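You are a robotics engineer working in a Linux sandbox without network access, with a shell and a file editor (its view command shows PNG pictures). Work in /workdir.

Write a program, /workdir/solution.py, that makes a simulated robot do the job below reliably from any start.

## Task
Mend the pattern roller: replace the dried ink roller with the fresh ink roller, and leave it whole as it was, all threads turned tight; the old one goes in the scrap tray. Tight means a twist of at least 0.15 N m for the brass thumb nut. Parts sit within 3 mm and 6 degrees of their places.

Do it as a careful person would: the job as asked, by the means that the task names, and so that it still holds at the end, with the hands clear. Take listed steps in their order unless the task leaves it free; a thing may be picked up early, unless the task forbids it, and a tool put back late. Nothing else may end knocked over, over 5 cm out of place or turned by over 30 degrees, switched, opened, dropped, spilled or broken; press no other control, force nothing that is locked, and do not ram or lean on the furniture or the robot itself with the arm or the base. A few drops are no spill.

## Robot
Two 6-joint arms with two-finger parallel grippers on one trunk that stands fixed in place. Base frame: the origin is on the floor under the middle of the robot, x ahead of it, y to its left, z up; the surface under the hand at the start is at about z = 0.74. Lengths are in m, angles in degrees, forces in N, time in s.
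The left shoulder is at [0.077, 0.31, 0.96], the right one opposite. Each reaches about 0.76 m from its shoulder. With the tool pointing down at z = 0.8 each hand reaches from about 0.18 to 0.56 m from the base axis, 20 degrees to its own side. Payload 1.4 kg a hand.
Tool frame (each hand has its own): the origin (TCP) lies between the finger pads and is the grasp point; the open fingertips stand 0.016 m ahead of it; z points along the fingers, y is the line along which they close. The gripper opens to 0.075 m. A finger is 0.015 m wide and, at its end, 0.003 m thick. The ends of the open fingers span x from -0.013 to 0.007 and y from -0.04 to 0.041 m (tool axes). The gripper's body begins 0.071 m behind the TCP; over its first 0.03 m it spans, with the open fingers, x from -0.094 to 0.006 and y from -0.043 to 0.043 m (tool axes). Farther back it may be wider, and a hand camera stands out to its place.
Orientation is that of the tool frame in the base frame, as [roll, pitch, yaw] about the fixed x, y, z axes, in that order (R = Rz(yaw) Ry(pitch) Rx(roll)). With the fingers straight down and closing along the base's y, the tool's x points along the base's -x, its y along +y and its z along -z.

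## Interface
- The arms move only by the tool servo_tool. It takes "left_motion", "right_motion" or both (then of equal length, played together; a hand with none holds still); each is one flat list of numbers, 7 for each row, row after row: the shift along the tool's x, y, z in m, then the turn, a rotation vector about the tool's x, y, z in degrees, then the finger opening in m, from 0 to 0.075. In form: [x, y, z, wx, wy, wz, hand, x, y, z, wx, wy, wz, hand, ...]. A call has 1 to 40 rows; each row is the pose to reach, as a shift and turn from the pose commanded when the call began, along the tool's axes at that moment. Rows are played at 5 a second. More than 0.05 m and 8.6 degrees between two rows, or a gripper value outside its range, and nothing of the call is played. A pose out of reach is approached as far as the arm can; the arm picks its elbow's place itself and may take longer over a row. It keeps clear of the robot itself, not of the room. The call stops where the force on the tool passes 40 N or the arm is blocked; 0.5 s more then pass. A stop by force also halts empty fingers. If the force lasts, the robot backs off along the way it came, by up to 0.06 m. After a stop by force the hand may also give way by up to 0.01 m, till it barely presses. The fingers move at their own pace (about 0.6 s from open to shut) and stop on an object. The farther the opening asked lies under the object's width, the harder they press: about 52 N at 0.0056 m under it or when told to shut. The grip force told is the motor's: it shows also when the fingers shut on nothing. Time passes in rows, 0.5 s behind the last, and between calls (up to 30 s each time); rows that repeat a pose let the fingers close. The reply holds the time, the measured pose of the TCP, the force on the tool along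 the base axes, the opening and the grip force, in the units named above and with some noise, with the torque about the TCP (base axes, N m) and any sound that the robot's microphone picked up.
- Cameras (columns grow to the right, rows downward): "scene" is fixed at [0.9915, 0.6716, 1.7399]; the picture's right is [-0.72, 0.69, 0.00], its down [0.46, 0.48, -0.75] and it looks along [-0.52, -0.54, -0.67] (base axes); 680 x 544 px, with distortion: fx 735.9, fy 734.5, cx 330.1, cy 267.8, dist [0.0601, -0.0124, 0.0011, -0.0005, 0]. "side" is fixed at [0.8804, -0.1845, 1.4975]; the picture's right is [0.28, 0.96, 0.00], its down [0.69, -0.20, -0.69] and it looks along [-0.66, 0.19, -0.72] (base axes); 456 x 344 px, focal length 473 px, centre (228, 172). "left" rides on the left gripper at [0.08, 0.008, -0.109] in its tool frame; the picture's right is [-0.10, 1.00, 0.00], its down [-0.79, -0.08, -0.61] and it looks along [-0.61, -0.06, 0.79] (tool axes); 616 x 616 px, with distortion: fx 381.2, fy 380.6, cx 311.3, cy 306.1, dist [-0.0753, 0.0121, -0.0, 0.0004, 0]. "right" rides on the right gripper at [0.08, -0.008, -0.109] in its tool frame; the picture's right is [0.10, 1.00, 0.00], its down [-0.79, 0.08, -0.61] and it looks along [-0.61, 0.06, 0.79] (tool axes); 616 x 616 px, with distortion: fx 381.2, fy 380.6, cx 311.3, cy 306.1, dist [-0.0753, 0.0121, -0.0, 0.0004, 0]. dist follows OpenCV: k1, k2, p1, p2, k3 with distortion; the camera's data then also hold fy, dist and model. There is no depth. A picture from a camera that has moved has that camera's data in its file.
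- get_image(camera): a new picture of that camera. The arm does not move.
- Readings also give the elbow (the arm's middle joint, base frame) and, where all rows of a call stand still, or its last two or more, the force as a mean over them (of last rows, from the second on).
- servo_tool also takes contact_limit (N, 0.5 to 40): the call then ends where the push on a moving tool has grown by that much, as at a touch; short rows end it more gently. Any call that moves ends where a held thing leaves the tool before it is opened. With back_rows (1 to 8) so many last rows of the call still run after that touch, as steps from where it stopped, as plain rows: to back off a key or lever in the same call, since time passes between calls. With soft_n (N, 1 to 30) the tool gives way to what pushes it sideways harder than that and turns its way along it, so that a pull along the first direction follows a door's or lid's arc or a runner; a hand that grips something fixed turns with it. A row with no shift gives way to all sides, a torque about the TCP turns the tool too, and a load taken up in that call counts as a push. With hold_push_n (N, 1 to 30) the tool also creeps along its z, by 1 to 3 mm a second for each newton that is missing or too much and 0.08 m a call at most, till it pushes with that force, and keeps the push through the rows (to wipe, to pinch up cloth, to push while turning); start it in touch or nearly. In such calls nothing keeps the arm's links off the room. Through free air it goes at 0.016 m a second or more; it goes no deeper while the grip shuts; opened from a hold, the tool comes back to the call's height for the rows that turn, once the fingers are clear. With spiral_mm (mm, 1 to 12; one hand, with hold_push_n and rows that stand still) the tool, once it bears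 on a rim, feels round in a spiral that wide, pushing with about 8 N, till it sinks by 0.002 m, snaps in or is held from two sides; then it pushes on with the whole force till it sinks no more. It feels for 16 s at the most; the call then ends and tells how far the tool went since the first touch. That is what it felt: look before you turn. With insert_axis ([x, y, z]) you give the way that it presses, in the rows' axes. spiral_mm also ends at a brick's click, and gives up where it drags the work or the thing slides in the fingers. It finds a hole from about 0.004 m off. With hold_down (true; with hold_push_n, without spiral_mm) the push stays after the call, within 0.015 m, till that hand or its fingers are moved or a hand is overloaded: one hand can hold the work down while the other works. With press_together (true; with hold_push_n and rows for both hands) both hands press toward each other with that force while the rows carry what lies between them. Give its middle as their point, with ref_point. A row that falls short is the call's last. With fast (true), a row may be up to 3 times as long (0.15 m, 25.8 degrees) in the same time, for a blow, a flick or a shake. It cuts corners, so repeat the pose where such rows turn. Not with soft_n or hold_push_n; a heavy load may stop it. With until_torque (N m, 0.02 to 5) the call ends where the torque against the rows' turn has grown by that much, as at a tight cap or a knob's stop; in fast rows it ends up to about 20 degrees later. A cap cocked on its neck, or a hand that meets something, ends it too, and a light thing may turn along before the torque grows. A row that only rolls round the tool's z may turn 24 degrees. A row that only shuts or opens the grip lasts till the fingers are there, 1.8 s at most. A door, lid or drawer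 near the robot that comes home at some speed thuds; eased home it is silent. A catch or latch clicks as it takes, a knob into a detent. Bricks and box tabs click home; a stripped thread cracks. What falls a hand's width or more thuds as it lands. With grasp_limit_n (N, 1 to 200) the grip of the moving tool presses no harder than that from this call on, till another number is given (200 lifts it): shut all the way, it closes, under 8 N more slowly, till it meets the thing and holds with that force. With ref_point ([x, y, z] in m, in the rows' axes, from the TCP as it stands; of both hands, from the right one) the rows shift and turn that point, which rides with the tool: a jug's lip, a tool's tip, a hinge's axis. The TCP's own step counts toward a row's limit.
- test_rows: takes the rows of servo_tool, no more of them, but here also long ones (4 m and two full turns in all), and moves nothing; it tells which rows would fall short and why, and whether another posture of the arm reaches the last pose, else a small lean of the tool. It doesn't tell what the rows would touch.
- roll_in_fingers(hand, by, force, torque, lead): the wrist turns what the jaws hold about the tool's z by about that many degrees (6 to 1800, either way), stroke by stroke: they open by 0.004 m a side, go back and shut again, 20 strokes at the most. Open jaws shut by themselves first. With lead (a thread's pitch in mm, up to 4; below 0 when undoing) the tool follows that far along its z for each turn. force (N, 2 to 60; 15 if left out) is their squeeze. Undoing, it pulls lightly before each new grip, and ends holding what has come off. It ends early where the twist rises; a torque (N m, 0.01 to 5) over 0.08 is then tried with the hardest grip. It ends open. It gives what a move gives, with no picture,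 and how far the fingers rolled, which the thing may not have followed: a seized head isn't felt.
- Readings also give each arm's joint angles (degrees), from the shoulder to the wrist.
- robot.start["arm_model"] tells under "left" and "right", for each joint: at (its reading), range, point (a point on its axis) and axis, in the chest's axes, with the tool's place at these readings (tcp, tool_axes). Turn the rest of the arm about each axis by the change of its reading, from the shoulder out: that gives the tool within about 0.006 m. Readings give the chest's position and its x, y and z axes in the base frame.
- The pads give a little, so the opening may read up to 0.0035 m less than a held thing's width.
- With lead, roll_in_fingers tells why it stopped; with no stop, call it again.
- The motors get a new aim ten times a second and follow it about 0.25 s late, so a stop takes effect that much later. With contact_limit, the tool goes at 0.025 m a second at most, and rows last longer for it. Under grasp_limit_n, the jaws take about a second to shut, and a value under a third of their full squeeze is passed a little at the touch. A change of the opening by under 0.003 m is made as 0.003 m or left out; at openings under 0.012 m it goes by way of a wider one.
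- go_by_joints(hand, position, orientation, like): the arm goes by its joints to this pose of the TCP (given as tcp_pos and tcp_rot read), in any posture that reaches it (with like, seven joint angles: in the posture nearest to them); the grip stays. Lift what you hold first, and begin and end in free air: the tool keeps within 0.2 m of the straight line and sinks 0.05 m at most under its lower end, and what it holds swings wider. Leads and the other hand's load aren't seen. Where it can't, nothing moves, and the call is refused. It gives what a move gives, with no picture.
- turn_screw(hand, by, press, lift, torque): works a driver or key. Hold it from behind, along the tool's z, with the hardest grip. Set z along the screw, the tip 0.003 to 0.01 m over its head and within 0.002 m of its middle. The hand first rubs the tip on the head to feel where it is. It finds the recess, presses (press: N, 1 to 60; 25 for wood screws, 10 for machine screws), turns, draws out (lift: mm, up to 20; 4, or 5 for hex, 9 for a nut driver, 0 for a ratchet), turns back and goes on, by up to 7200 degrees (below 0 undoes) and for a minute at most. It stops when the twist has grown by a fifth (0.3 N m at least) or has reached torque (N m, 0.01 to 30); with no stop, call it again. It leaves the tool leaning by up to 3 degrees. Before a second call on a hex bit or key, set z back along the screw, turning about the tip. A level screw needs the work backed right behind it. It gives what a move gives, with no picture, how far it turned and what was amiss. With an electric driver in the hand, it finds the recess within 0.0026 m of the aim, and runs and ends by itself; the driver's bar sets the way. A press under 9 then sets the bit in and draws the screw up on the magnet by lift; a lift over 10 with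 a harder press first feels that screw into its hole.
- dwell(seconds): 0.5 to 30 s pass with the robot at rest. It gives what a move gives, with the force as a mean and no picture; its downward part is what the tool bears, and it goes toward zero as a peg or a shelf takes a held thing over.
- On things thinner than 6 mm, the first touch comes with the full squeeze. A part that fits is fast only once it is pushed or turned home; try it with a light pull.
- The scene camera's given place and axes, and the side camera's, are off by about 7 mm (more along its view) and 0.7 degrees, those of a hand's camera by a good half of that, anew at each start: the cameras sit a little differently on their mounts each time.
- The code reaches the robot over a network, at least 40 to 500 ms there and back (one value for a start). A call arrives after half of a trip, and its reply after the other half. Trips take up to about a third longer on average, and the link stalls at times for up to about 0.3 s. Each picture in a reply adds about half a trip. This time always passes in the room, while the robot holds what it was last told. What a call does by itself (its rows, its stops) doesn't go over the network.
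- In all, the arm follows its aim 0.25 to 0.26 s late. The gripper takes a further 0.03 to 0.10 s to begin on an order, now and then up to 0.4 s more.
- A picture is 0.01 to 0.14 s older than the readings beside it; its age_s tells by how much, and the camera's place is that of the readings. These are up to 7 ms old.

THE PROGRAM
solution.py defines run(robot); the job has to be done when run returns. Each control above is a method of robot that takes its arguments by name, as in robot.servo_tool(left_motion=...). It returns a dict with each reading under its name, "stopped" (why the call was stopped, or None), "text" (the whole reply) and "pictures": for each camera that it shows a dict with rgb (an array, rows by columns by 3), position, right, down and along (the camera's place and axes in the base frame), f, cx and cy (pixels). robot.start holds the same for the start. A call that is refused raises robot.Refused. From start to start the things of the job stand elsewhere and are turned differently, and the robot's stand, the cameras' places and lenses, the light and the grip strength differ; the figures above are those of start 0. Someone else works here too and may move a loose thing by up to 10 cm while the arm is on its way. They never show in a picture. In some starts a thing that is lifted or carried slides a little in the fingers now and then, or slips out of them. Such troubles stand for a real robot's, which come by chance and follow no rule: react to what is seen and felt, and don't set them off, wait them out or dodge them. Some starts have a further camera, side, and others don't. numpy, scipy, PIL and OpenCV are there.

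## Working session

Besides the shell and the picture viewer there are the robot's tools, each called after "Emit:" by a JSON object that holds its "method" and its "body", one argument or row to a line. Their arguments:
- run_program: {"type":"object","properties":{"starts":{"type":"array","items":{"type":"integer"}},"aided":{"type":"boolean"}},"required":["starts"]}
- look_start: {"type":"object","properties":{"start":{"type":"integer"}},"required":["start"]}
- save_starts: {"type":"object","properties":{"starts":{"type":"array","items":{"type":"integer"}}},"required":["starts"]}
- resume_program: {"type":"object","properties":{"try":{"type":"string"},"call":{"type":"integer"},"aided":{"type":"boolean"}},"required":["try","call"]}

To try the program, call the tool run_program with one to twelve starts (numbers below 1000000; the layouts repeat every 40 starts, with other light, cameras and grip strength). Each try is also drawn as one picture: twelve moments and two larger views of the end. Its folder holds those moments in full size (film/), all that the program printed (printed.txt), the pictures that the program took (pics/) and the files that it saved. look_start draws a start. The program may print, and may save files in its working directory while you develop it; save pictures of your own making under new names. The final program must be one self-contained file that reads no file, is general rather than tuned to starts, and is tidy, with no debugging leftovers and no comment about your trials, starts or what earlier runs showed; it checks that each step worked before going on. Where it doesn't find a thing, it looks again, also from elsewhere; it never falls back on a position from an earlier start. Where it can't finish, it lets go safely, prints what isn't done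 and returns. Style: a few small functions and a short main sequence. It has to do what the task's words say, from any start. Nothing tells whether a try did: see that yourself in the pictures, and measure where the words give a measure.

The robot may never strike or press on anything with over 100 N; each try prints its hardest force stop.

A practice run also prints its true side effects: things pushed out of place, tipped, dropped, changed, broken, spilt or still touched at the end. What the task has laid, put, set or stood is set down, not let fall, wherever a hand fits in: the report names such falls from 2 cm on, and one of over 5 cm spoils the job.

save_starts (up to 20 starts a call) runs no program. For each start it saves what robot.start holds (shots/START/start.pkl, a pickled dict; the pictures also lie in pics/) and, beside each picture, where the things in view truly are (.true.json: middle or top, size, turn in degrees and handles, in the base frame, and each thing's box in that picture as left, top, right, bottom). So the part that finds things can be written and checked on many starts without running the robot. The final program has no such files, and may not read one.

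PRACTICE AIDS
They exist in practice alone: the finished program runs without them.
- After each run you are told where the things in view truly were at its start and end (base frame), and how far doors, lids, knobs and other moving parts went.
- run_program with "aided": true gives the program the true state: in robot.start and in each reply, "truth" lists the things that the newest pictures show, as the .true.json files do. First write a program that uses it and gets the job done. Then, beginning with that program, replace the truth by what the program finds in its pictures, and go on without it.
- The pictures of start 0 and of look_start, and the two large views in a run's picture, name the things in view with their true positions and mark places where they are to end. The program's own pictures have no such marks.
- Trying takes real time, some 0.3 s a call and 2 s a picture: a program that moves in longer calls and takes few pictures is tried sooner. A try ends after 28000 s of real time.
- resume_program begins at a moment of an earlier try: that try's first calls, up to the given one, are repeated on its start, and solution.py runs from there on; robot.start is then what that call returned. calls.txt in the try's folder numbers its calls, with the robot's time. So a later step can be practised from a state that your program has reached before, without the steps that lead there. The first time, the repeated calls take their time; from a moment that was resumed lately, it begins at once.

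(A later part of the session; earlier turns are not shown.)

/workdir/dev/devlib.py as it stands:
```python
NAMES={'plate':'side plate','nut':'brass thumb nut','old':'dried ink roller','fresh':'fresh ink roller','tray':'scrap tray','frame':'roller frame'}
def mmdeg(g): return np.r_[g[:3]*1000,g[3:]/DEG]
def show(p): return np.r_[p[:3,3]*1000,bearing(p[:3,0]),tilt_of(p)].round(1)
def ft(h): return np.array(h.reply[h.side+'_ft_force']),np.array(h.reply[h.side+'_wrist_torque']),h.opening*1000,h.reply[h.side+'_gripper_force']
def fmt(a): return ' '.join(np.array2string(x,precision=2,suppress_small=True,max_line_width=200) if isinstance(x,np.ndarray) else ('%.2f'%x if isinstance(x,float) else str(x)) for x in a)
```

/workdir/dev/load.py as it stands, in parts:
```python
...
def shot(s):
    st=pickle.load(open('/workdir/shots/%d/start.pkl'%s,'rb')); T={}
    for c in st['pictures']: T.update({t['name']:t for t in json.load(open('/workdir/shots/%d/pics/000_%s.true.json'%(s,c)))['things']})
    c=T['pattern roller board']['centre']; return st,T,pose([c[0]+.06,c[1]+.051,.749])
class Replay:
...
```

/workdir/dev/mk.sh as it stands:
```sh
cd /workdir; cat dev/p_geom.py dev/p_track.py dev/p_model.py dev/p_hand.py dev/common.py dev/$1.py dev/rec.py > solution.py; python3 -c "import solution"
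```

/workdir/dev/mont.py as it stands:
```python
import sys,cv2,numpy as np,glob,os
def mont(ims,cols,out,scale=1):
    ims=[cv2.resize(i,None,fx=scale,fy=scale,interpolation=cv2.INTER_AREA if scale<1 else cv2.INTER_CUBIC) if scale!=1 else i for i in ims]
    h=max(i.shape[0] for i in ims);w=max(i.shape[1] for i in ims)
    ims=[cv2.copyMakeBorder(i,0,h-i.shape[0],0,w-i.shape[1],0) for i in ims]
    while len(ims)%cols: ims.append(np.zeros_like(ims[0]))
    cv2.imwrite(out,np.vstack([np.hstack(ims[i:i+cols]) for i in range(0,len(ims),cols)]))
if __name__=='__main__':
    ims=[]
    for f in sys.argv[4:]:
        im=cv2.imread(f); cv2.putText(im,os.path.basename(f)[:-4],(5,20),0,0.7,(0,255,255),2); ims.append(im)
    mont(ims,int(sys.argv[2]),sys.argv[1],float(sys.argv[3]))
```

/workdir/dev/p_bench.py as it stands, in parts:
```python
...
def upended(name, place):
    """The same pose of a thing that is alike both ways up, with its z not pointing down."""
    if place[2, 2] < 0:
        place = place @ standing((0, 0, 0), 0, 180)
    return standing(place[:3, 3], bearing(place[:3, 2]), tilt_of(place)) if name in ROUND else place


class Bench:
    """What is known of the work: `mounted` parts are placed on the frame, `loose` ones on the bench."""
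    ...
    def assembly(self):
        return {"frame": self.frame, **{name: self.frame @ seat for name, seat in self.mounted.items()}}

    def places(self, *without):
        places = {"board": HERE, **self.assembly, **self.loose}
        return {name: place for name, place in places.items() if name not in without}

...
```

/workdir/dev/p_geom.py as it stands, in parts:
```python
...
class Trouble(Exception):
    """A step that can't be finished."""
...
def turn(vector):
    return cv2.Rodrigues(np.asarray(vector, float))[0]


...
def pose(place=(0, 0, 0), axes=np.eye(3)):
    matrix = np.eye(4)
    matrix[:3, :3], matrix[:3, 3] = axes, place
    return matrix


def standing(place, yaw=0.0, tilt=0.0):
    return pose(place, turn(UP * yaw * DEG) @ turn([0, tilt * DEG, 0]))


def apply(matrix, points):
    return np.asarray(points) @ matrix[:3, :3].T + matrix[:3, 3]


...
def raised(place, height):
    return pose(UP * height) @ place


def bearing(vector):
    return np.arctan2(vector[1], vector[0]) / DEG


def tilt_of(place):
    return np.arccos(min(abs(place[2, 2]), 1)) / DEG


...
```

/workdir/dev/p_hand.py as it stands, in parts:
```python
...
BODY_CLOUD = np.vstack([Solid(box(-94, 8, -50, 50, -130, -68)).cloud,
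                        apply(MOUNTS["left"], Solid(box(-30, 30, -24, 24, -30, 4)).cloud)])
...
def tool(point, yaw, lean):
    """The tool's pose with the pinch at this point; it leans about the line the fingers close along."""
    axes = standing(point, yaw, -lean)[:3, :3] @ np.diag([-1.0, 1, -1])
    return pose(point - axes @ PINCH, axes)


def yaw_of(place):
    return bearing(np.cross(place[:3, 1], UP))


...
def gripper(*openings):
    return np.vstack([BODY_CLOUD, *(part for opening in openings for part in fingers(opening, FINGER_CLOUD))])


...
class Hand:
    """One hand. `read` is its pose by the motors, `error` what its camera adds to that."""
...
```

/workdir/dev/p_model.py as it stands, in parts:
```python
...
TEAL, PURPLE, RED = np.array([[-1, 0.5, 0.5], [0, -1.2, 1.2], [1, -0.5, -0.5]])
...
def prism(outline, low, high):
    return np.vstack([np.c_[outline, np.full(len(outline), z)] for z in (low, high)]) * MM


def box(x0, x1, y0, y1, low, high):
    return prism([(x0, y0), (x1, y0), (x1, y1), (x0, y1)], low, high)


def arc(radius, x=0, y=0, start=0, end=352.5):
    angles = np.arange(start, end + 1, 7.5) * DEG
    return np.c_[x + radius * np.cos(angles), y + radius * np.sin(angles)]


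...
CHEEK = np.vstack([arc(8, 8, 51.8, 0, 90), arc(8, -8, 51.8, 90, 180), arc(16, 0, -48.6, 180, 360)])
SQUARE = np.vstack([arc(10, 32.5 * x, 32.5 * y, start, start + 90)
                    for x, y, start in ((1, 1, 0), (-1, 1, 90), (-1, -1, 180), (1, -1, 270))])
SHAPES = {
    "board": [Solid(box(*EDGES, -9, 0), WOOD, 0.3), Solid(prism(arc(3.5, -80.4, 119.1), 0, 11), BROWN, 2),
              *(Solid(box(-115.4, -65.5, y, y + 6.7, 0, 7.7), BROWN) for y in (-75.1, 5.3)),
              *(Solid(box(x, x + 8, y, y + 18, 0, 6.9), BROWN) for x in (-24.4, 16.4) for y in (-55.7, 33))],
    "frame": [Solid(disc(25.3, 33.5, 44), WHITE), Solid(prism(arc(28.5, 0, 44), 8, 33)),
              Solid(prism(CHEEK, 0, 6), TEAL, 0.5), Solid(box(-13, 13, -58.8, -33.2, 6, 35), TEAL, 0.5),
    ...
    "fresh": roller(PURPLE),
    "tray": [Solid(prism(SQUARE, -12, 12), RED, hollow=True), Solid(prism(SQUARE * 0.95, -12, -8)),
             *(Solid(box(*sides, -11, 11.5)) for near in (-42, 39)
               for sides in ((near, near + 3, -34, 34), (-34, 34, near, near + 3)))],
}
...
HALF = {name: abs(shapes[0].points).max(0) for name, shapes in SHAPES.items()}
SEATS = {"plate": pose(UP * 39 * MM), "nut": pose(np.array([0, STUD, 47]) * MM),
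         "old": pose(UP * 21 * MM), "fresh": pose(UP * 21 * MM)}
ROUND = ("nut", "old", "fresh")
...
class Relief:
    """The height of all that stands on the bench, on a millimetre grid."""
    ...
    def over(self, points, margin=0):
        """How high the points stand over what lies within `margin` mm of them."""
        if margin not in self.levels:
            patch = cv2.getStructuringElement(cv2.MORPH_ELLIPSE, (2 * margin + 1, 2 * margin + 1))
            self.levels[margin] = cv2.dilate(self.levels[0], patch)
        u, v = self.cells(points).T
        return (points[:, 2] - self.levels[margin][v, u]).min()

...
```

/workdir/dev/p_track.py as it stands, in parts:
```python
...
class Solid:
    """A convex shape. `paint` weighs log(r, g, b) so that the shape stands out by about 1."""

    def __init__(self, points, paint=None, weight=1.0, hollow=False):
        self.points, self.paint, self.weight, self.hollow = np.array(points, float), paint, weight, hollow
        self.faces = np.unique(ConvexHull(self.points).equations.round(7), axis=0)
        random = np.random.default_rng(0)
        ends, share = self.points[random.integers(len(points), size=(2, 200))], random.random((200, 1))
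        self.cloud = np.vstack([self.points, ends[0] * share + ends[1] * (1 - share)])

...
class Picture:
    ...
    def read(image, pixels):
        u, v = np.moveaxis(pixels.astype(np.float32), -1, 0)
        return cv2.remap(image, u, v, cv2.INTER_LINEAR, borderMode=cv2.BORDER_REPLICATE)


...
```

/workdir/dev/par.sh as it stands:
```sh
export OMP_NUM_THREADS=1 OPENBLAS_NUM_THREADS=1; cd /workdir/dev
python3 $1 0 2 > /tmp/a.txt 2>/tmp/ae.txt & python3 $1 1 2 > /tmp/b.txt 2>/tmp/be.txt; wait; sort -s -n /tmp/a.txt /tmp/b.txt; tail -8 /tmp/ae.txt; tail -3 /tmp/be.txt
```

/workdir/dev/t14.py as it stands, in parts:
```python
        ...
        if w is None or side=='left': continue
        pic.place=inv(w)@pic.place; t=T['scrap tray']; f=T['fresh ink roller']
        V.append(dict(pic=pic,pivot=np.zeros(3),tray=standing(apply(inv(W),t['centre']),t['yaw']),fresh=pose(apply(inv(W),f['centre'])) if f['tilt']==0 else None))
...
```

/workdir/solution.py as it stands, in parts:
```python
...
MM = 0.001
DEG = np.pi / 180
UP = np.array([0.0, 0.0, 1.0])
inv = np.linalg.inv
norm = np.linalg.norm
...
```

View /workdir/v/m.png

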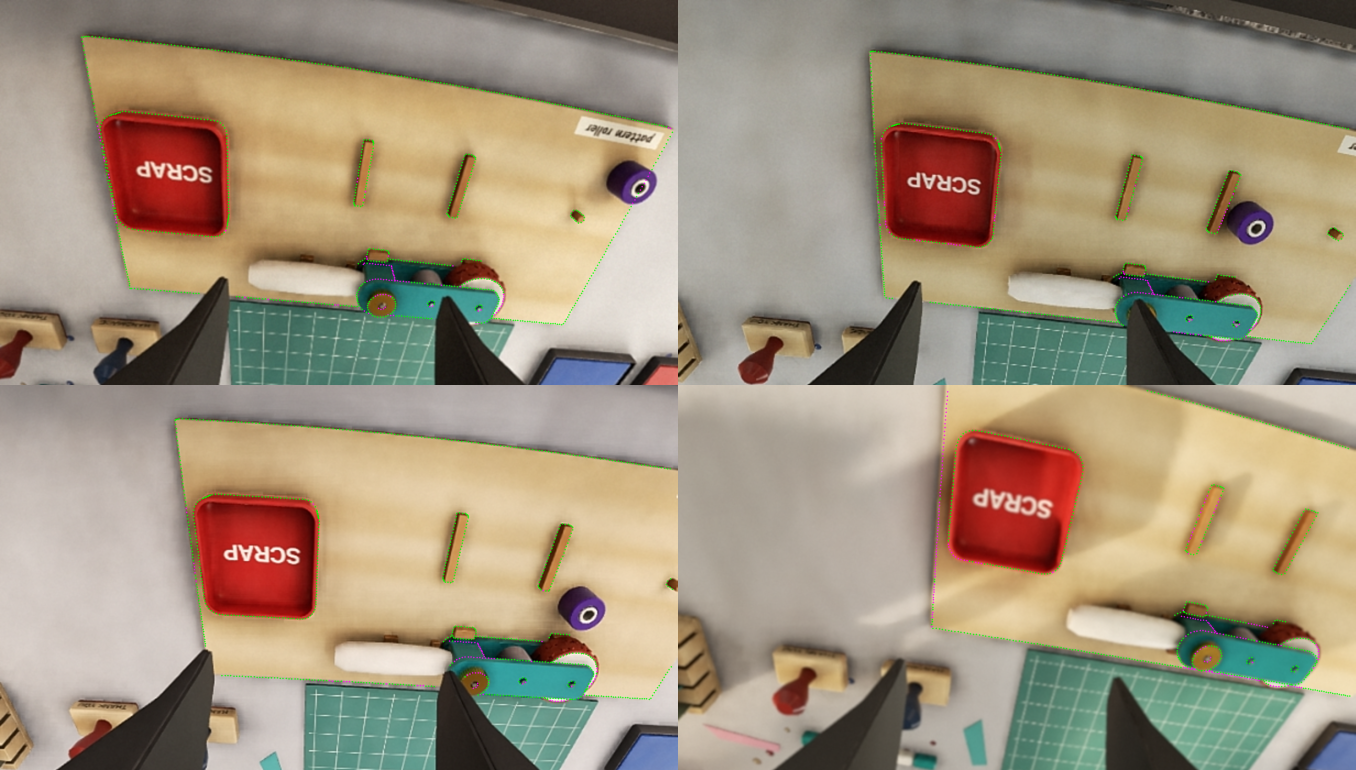

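```bash
cd /workdir/dev; python3 - <<'EOF'
s=open('p_model.py').read()
s=s.replace('''SQUARE = np.vstack([arc(10, 32.5 * x, 32.5 * y,''','''SQUARE = np.vstack([arc(12, 30.7 * x, 30.7 * y,''')
s=s.replace('''[Solid(prism(SQUARE, -12, 12), RED, hollow=True), Solid(prism(SQUARE * 0.95, -12, -8)),
             *(Solid(box(*sides, -11, 11.5)) for near in (-42, 39)
               for sides in ((near, near + 3, -34, 34), (-34, 34, near, near + 3)))],''','''[Solid(np.vstack([prism(SQUARE * 0.95, -12, -11), prism(SQUARE, 8.5, 9.5)]), RED, hollow=True),
             Solid(prism(SQUARE * 0.9, -12, -8)),
             *(Solid(box(*sides, 8, 11), hollow=False) for near in (-42, 38)
               for sides in ((near, near + 4, -35, 35), (-35, 35, near, near + 4)))],''').replace(', hollow=False','')
s=s.replace("box(*sides, 8, 11)","box(*sides, 4, 9.5)")
open('p_model.py','w').write(s)
EOF
cat > p_plan.py <<'EOF'
# ---------------------------------------------------------------- choosing how to take and to put

LEANS = (15, 22, 29, 36)
YAWS = range(-150, 151, 20)
BARS = np.array([-90, -30, 10.7]) * MM


def width_of(name, play=0.0):
    return 2 * (HALF[name][0] + play)


def grasp(name, place, yaw, lean, relief, clear=1.2 * MM):
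    """The tool's pose round a thing, as low as the fingertips may go; None if that is too high."""
    if name == "plate":
        take = place @ tool(np.array([0, -2 * MM, 0]), yaw, lean)
    elif tilt_of(place) > 6:
        take = tool(place[:3, 3], yaw + (bearing(place[:3, 2]) - yaw + 90) % 180 - 90, lean)
    else:
        take = tool(place[:3, 3] + UP * 4 * MM, yaw, lean)
    points = apply(take, gripper(width_of(name), width_of(name, 6 * MM)))
    tips = points[:, 2].min() - place[2, 3]
    lift = max(0, clear - relief.over(points, 2), clear - tips - HALF[name][2] if name in ROUND else 0)
    return raised(take, lift) if tips + lift < -1.4 * MM else None


def ease(hand, name, place, relief):
    """How much reach and room a hand has to spare at this pose; below 0 where it lacks one."""
    room = relief.room(apply(place, gripper(width_of(name), width_of(name, 6 * MM))))
    spare = hand.spare(raised(place, 15 * MM)) - 2.5 if room else -1
    return -1 if spare < 0 else min(spare, 10) + room


def carrying(name, hold, put, goal):
    """The tool's pose, turned about as `put`, that brings a held thing to its goal."""
    if name == "plate":
        return goal @ inv(hold)
    axis = upended(name, put @ hold)[:3, 2]
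    axes = turn(np.cross(axis, UP) * (axis[2] > 0.98)) @ put[:3, :3]
    return pose(goal[:3, 3] - axes @ hold[:3, 3], axes)


def takes(name, place, relief):
    """The ways to take a thing, each with the lean that then sets it upright, or nearly."""
    tilted = name in ROUND and tilt_of(place) > 6
    yaws = (-90, 90) if name == "plate" else bearing(place[:3, 2]) - np.array([0, 180]) if tilted else YAWS
    for yaw in yaws:
        for lean in LEANS + (-28, -15, 0) * tilted:
            take = grasp(name, place, yaw, lean, relief)
            tilt = tilted * tilt_of(place) * np.cos((bearing(place[:3, 2]) - yaw) * DEG)
            upright = min((lean + tilt + flip for flip in (-180, 0, 180)), key=abs)
            if take is not None and -28 - 33 < upright < 36 + 33:
                yield take, yaw, lean, np.clip(upright, -28, 36), abs(upright - np.clip(upright, -28, 36))


def choose(bench, name, goals):
    """The best hand, yaw, lean, tool pose at the goal, and goal for moving a thing; None if there is none."""
    place, relief = bench.places()[name], Relief(bench.places(name))
    ways = [(ease(hand, name, way[0], relief), hand, way) for way in takes(name, place, relief) for hand in bench.hands]
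    ways = sorted((way for way in ways if way[0] >= 0), key=lambda way: -way[0] + 0.2 * way[2][2])
    for goal in goals:
        best, known = (-np.inf, None), {}
        for first, hand, (take, yaw, lean, last_lean, askew) in ways[:60]:
            for last_yaw in YAWS if name in ROUND else (yaw,):
                put = carrying(name, inv(take) @ place, tool(UP, last_yaw, last_lean), raised(goal, askew * 0.2 * MM))
                key = hand, last_yaw, last_lean, round(askew)
                if key not in known:
                    known[key] = ease(hand, name, put, relief)
                score = (min(first, known[key]) + 0.3 * (first + known[key]) - 0.25 * (abs(lean - 15) + askew)
                         - 0.02 * abs(yaw_of(put) - yaw_of(take)) - 30 * (take[2, 3] - place[2, 3]))
                if known[key] >= 0 and score > best[0]:
                    best = score, (hand, yaw, lean, put, goal), (first,known[key],askew)
        if best[1]:
            note('plan',name,best[1][0].side,*best[1][1:3],'put',yaw_of(best[1][3]),tilt_of(best[1][3]),show(goal),best[2])  #D
            return best[1]
    return None


def resting_places(bench, name):
    """Free places on the board for a thing, the handiest first; the plate goes on its two bars."""
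    taken = bench.places(name)
    grid = [np.array([x, y, 0]) * MM for x in range(-140, -39, 10) for y in range(-230, 141, 10)]
    if name == "plate":
        spots = [BARS + np.array([x, y, 0]) * MM for x in (0, 8, -8) for y in (0, -10, 10)]
        spots += sorted((spot + UP * 3 * MM for spot in grid), key=lambda spot: norm(spot - BARS))
        points, margin = SHAPES[name][0].cloud, 6
    else:
        if "plate" in bench.mounted:
            taken["plate"] = pose(BARS)
        spots = sorted((spot + UP * HALF[name][2] for spot in grid), key=lambda spot: norm(spot - SEATS[name][:3, 3]))
        points, margin = SHAPES[name][0].cloud, 18
    relief = Relief(taken)
    return [pose(spot) for spot in spots if relief.over(points + spot, margin) > -0.5 * MM][:20:2]


def choose_strokes(bench):
    """The hand, lean and range of yaws that turn the nut farthest at a stroke."""
    place, relief, best = bench.assembly["nut"], Relief(bench.places("nut")), (0, None)
    for hand in bench.hands:
        for lean in LEANS:
            yaws = [yaw for yaw in range(-120, 121, 10)
                    if hand.spare(tool(place[:3, 3] + UP * 8 * MM, yaw, lean)) > 5
                    and relief.room(apply(tool(place[:3, 3] + UP * 8 * MM, yaw, lean), BODY_CLOUD)) > 5]
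            span = min(10 * len(yaws) - 10, 140)
            if span > 30 and span - 2 * lean + len(yaws) + 200 > best[0]:
                middle = (yaws[0] + yaws[-1]) / 2
                best = span - 2 * lean + len(yaws) + 200, (hand, lean, middle - span / 2, middle + span / 2)
    if not best[1]:
        raise Trouble("neither hand reaches the thumb nut")
    note('strokes',best[1][0].side,*best[1][1:])  #D
    return best[1]


EOF
cat > t15.py <<'EOF'
from load import *
LOG=[]
def note(*a): LOG.append(fmt(a))
for s in range(int(sys.argv[1]),40,int(sys.argv[2])):
    st,T,W=shot(s); t0=time.time(); LOG.clear()
    b=Bench(Replay(st)); b.work=W; b.hands=[Hand(b.robot,x,W) for x in('left','right')]
    f=T['fresh ink roller']; t=T['scrap tray']
    b.loose={'fresh':standing(apply(inv(W),f['centre']),f['yaw'],f['tilt']),'tray':standing(apply(inv(W),t['centre']),t['yaw'])}
    o=[]
    def mv(n,goals):
        p=choose(b,n,goals)
        if p is None: o.append(n+':NONE'); return
        b.mounted.pop(n,0); b.loose[n]=p[4]; w=LOG[-1].split('(')[1:]; o.append('%s:%s%d/%d>%d/%d%s(%s)'%(n[0],p[0].side[0],p[1],p[2],round(yaw_of(p[3])),round(tilt_of(p[3])),'@%d,%d'%tuple(p[4][:2,3]*1000) if len(goals)>1 else '',','.join('%.0f'%float(x) for x in __import__('re').findall(r'(?<![a-z\d])-?\d+\.?\d*',''.join(w).replace('float64','')) )))
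    h,l,a,c=choose_strokes(b); o.append('%s%d:%d..%d'%(h.side[0],l,a,c))
    b.mounted['nut']=raised(SEATS['nut'],.006)
    mv('nut',resting_places(b,'nut')); mv('plate',resting_places(b,'plate')); mv('old',[pose(b.loose['tray'][:3,3]+UP*.005)])
    if f['tilt']>6: mv('fresh',resting_places(b,'fresh'))
    mv('fresh',[SEATS['fresh']]); mv('plate',[SEATS['plate']]); mv('nut',[raised(SEATS['nut'],.006)])
    print(s,' '.join(o),'%.0fs'%(time.time()-t0),flush=True)
EOF
./par.sh t15.py
```

```text
    p=choose(b,n,goals)
  File "p_plan.py", line 58, in choose
    ways = [(ease(hand, name, way[0], relief), hand, way) for way in takes(name, place, relief) for hand in bench.hands]
                                                                     ~~~~~^^^^^^^^^^^^^^^^^^^^^
  File "p_plan.py", line 47, in takes
    for lean in LEANS + (-28, -15, 0) * tilted:
                        ~~~~~~~~~~~~~~^~~~~~~~
TypeError: can't multiply sequence by non-int of type 'numpy.bool'
    for lean in LEANS + (-28, -15, 0) * tilted:
                        ~~~~~~~~~~~~~~^~~~~~~~
TypeError: can't multiply sequence by non-int of type 'numpy.bool'
```

```bash
cd /workdir/dev; sed -i 's/for lean in LEANS + (-28, -15, 0) \* tilted:/for lean in (-28, -15, 0, *LEANS) if tilted else LEANS:/' p_plan.py; ./par.sh t15.py
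```

```text
Traceback (most recent call last):
  File "/workdir/dev/t15.py", line 16, in <module>
    mv('nut',resting_places(b,'nut')); mv('plate',resting_places(b,'plate')); mv('old',[pose(b.loose['tray'][:3,3]+UP*.005)])
    ~~^^^^^^^^^^^^^^^^^^^^^^^^^^^^^^^
  File "/workdir/dev/t15.py", line 13, in mv
    b.mounted.pop(n,0); b.loose[n]=p[4]; w=LOG[-1].split('(')[1:]; o.append('%s:%s%d/%d>%d/%d%s(%s)'%(n[0],p[0].side[0],p[1],p[2],round(yaw_of(p[3])),round(tilt_of(p[3])),'@%d,%d'%tuple(p[4][:2,3]*1000) if len(goals)>1 else '',','.join('%.0f'%float(x) for x in __import__('re').findall(r'(?<![a-z\d])-?\d+\.?\d*',''.join(w).replace('float64','')) )))
                                           ~~~^^^^
IndexError: list index out of range
    b.mounted.pop(n,0); b.loose[n]=p[4]; w=LOG[-1].split('(')[1:]; o.append('%s:%s%d/%d>%d/%d%s(%s)'%(n[0],p[0].side[0],p[1],p[2],round(yaw_of(p[3])),round(tilt_of(p[3])),'@%d,%d'%tuple(p[4][:2,3]*1000) if len(goals)>1 else '',','.join('%.0f'%float(x) for x in __import__('re').findall(r'(?<![a-z\d])-?\d+\.?\d*',''.join(w).replace('float64','')) )))
                                           ~~~^^^^
IndexError: list index out of range
```

```bash
cd /workdir/dev; sed -i 's/^def note(\*a): LOG.append(fmt(a))/import load; load.note=lambda *a: LOG.append(fmt(a))/' t15.py; ./par.sh t15.py
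```

```text
0 r15:-45..95 n:r-10/15>-10/15@-50,-110(18,18,0) p:r90/15>90/15@-90,-30(18,18,0) o:r90/22>90/22(18,18,0) f:l-90/15>-90/15(18,18,0) p:l-90/15>-90/15(18,11,0) n:r-10/15>-10/15(18,18,0) 9s
1 l29:-100..30 n:l-10/29>-10/29@-50,-110(18,18,0) p:l-90/22>-90/22@-90,-30(18,18,0) o:l-90/36>-70/36(18,18,0) f:l-90/22>-90/22(18,18,0) p:l-90/22>-90/22(18,11,0) n:l-10/29>-10/29(18,18,0) 10s
2 l15:-95..45 n:l-90/15>-90/15@-50,-110(18,18,0) p:l-90/15>-90/15@-90,-30(18,18,0) o:l-90/15>-90/15(18,18,0) f:l-90/15>-90/15(18,18,0) p:l-90/15>-90/15(18,11,0) n:l-90/15>-90/15(18,18,0) 8s
3 l15:-100..40 n:l-90/15>-90/15@-50,-110(18,18,0) p:r90/15>90/15@-90,-30(18,18,0) o:l-90/15>-90/15(18,18,0) f:l-90/15>-90/15(18,18,0) p:l-90/15>-90/15(18,11,0) n:l-90/15>-90/15(18,18,0) 7s
4 r15:-45..95 n:r-10/15>-10/15@-50,-110(18,18,0) p:r90/15>90/15@-90,-30(18,18,0) o:r90/22>90/22(18,18,0) f:l-90/15>-90/15(18,18,0) p:l-90/15>-90/15(18,11,0) n:r-10/15>-10/15(18,18,0) 9s
5 l15:-90..50 n:l-90/15>-90/15@-50,-110(18,18,0) p:l-90/15>-90/15@-90,-30(18,18,0) o:l-90/15>-90/15(18,18,0) f:l-90/15>-90/15(18,18,0) p:l-90/15>-90/15(18,11,0) n:l-90/15>-90/15(18,18,0) 7s
6 l29:-100..30 n:l-10/29>-10/29@-50,-110(18,18,0) p:l-90/22>-90/22@-90,-30(18,18,0) o:l-90/36>-70/36(18,18,0) f:l-90/22>-90/22(18,18,0) p:l-90/22>-90/22(18,11,0) n:l-10/29>-10/29(18,18,0) 10s
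7 r15:-45..95 n:r-10/15>-10/15@-50,-110(18,18,0) p:r90/15>90/15@-90,-30(18,18,0) o:r90/22>90/22(18,18,0) f:l-90/15>-90/15(18,18,0) p:l-90/15>-90/15(18,11,0) n:r-10/15>-10/15(18,18,0) 10s
8 l15:-95..45 n:l-90/15>-90/15@-50,-110(18,18,0) plate:NONE old:NONE fresh:NONE p:r90/15>90/15(18,18,0) n:l-90/15>-90/15(18,18,0) 7s
9 l15:-95..45 n:l-90/15>-90/15@-50,-110(18,18,0) p:r90/15>90/15@-90,-30(18,18,0) o:l-90/15>-90/15(18,18,0) f:l-10/15>-90/15(18,18,0) p:l-90/15>-90/15(18,11,0) n:l-90/15>-90/15(18,18,0) 7s
10 r15:-45..95 n:l-90/15>-90/15@-50,-110(18,18,0) p:r90/15>90/15@-90,-30(18,18,0) o:r90/22>90/22(18,18,0) f:l-90/15>-90/15(18,18,0) p:l-90/15>-90/15(18,11,0) n:l-90/15>-90/15(18,18,0) 8s
11 l15:-90..50 n:l-90/15>-90/15@-50,-110(18,18,0) p:l-90/15>-90/15@-90,-30(18,18,0) o:l-90/22>-90/22(18,18,0) f:l-90/15>-90/15(18,18,0) p:l-90/15>-90/15(18,11,0) n:l-90/15>-90/15(18,18,0) 8s
12 r15:-45..95 n:r-10/15>-10/15@-50,-110(18,18,0) p:r90/15>90/15@-90,-30(18,18,0) o:r90/22>90/22(18,18,0) f:l-90/15>-90/15(18,18,0) p:l-90/15>-90/15(18,11,0) n:r-10/15>-10/15(18,18,0) 8s
13 l15:-100..40 n:l-10/15>-10/15@-50,-110(18,18,0) p:l-90/22>-90/22@-98,-30(18,13,0) o:l-90/29>-90/29(18,18,0) f:l-30/15>-90/15(18,18,0) p:l-90/15>-90/15(18,11,0) n:l-10/15>-10/15(18,18,0) 8s
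14 l15:-90..50 n:l-90/15>-90/15@-50,-110(18,18,0) p:l-90/15>-90/15@-90,-30(18,18,0) o:l-90/22>-90/22(18,18,0) f:l-90/15>-90/15(18,18,0) p:l-90/15>-90/15(18,11,0) n:l-90/15>-90/15(18,18,0) 8s
15 l15:-100..40 n:l-10/15>-10/15@-50,-110(18,18,0) p:l-90/15>-90/15@-90,-30(18,18,0) o:l-90/29>-90/29(18,18,0) f:l6/36>90/28@-60,70(11,18,26) f:l-90/15>-90/15(18,18,0) p:l-90/15>-90/15(18,11,0) n:l-10/15>-10/15(18,18,0) 9s
16 r15:-45..95 n:l-90/15>-90/15@-50,-110(18,18,0) p:r90/15>90/15@-90,-30(18,18,0) o:r90/22>90/22(18,18,0) f:l-90/15>-90/15(18,18,0) p:l-90/15>-90/15(18,11,0) n:l-90/15>-90/15(18,18,0) 9s
17 l15:-95..45 n:l-90/15>-90/15@-50,-110(18,18,0) p:r90/15>90/15@-90,-30(18,18,0) o:l-90/22>-90/22(18,18,0) f:l-90/15>-90/15(18,18,0) p:l-90/15>-90/15(18,11,0) n:l-90/15>-90/15(18,18,0) 8s
18 l15:-100..40 n:l-90/15>-90/15@-50,-110(18,18,0) p:r90/15>90/15@-90,-30(18,18,0) o:l-90/15>-90/15(18,18,0) f:l-109/15>-110/31@-40,100(18,18,0) f:l-90/15>-90/15(18,18,0) p:l-90/15>-90/15(18,11,0) n:l-90/15>-90/15(18,18,0) 12s
19 l15:-95..45 n:l-90/15>-90/15@-50,-110(18,18,0) p:r90/15>90/15@-90,-30(18,18,0) o:l-90/22>-90/22(18,18,0) f:l-90/15>-90/15(18,18,0) p:l-90/15>-90/15(18,11,0) n:l-90/15>-90/15(18,18,0) 9s
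20 l15:-95..45 n:l-90/15>-90/15@-50,-110(18,18,0) p:r90/15>90/15@-90,-30(18,18,0) o:l-90/15>-90/15(18,18,0) f:l-90/15>-90/15(18,18,0) p:l-90/15>-90/15(18,11,0) n:l-90/15>-90/15(18,18,0) 9s
21 l29:-100..30 n:l-10/29>-10/29@-60,60(18,18,0) p:l-90/22>-90/22@-90,-19(18,18,0) o:l-90/36>-70/36(18,18,0) f:l-90/22>-90/22(18,18,0) p:l-90/22>-90/22(18,11,0) n:l-10/29>-10/29(18,18,0) 9s
22 r15:-45..95 n:r-10/15>-10/15@-50,-110(18,18,0) p:r90/15>90/15@-90,-30(18,18,0) o:r90/22>90/22(18,18,0) f:l-90/15>-90/15(18,18,0) p:l-90/15>-90/15(18,11,0) n:r-10/15>-10/15(18,18,0) 11s
23 r15:-45..95 n:l-90/15>-90/15@-50,-110(18,18,0) p:r90/15>90/15@-90,-30(18,18,0) o:r90/22>90/22(18,18,0) f:l-91/-28>-90/36@-60,70(18,18,26) f:l-90/15>-90/15(18,18,0) p:l-90/15>-90/15(18,11,0) n:l-90/15>-90/15(18,18,0) 12s
24 l15:-100..40 n:l-90/15>-90/15@-50,-110(18,18,0) p:r90/15>90/15@-90,-30(18,18,0) o:l-90/15>-90/15(18,18,0) f:l-90/15>-90/15(18,18,0) p:l-90/15>-90/15(18,11,0) n:l-90/15>-90/15(18,18,0) 8s
25 l15:-95..45 n:l-90/15>-90/15@-50,-110(18,18,0) p:r90/15>90/15@-90,-30(18,18,0) o:l-90/15>-90/15(18,18,0) f:l-90/15>-90/15(18,18,0) p:l-90/15>-90/15(18,11,0) n:l-90/15>-90/15(18,18,0) 9s
26 l15:-95..45 n:l-90/15>-90/15@-50,-110(18,18,0) p:l-90/15>-90/15@-90,-30(18,18,0) o:r90/22>90/22(18,18,0) f:l-90/15>-90/15(18,18,0) p:l-90/15>-90/15(18,11,0) n:l-90/15>-90/15(18,18,0) 9s
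27 l15:-95..45 n:l-90/15>-90/15@-50,-110(18,18,0) p:l-90/15>-90/15@-90,-30(18,18,0) o:r90/22>90/22(18,18,0) f:l-94/36>-110/28@-60,70(18,18,26) f:l-90/15>-90/15(18,18,0) p:l-90/15>-90/15(18,11,0) n:l-90/15>-90/15(18,18,0) 9s
28 l15:-95..45 n:l-90/15>-90/15@-50,-110(18,18,0) p:r90/15>90/15@-90,-30(18,18,0) o:l-90/22>-90/22(18,18,0) f:l-90/15>-90/15(18,18,0) p:l-90/15>-90/15(18,11,0) n:l-90/15>-90/15(18,18,0) 7s
29 l15:-90..50 n:l-90/15>-90/15@-50,-110(18,18,0) plate:NONE old:NONE fresh:NONE p:l-90/15>-90/15(18,18,0) n:l-90/15>-90/15(18,18,0) 8s
30 l15:-100..40 n:l-10/15>-10/15@-50,-110(18,18,0) plate:NONE old:NONE fresh:NONE p:l-90/15>-90/15(18,18,0) n:l-10/15>-10/15(18,18,0) 8s
31 l15:-95..45 n:l-90/15>-90/15@-50,-110(18,18,0) p:r90/15>90/15@-90,-30(18,18,0) o:l-90/22>-90/22(18,18,0) f:l-95/-28>-90/36@-60,70(18,18,26) f:l-90/15>-90/15(18,18,0) p:l-90/15>-90/15(18,11,0) n:l-90/15>-90/15(18,18,0) 9s
32 r15:-45..95 n:r-10/15>-10/15@-50,-110(18,18,0) p:r90/15>90/15@-90,-30(18,18,0) o:r90/22>90/22(18,18,0) f:l-90/15>-90/15(18,18,0) p:l-90/15>-90/15(18,11,0) n:r-10/15>-10/15(18,18,0) 10s
33 r15:-45..95 n:r-10/15>-10/15@-50,-110(18,18,0) p:r90/15>90/15@-90,-30(18,18,0) o:r90/22>90/22(18,18,0) f:l-90/15>-90/15(18,18,0) p:l-90/15>-90/15(18,11,0) n:r-10/15>-10/15(18,18,0) 10s
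34 l15:-90..50 n:l-90/15>-90/15@-50,-110(18,18,0) p:l-90/15>-90/15@-90,-30(18,18,0) o:l-90/22>-90/22(18,18,0) f:l-90/15>-90/15(18,18,0) p:l-90/15>-90/15(18,11,0) n:l-90/15>-90/15(18,18,0) 9s
35 l29:-100..30 n:l-10/29>-10/29@-50,-110(18,18,0) p:l-90/22>-90/22@-90,-30(18,18,0) o:l-90/36>-70/36(18,18,0) f:l10/15>10/39@-60,70(18,18,3) f:l-90/22>-90/22(18,18,0) p:l-90/22>-90/22(18,11,0) n:l-10/29>-10/29(18,18,0) 12s
36 l29:-100..30 n:l-10/29>-10/29@-50,-110(18,18,0) p:r90/36>90/36@-98,-30(14,11,0) o:l-90/36>-70/36(18,18,0) f:l-10/22>-90/22(18,18,0) p:l-90/22>-90/22(18,11,0) n:l-10/29>-10/29(18,18,0) 8s
37 r15:-45..95 n:r-10/15>-10/15@-50,-110(18,18,0) p:r90/15>90/15@-90,-30(18,18,0) o:r90/22>90/22(18,18,0) f:l-90/15>-90/15(18,18,0) p:l-90/15>-90/15(18,11,0) n:r-10/15>-10/15(18,18,0) 11s
38 r15:-50..90 n:r-10/15>-10/15@-50,-110(18,18,0) p:r90/15>90/15@-90,-30(18,18,0) o:r90/22>90/22(18,18,0) f:l-90/15>-90/15(18,18,0) p:l-90/15>-90/15(18,11,0) n:r-10/15>-10/15(18,18,0) 9s
39 r15:-45..95 n:r-10/15>-10/15@-50,-110(18,18,0) p:r90/15>90/15@-90,-30(18,18,0) o:r90/22>90/22(18,18,0) f:l-90/15>-90/15(18,18,0) p:l-90/15>-90/15(18,11,0) n:r-10/15>-10/15(18,18,0) 10s
```

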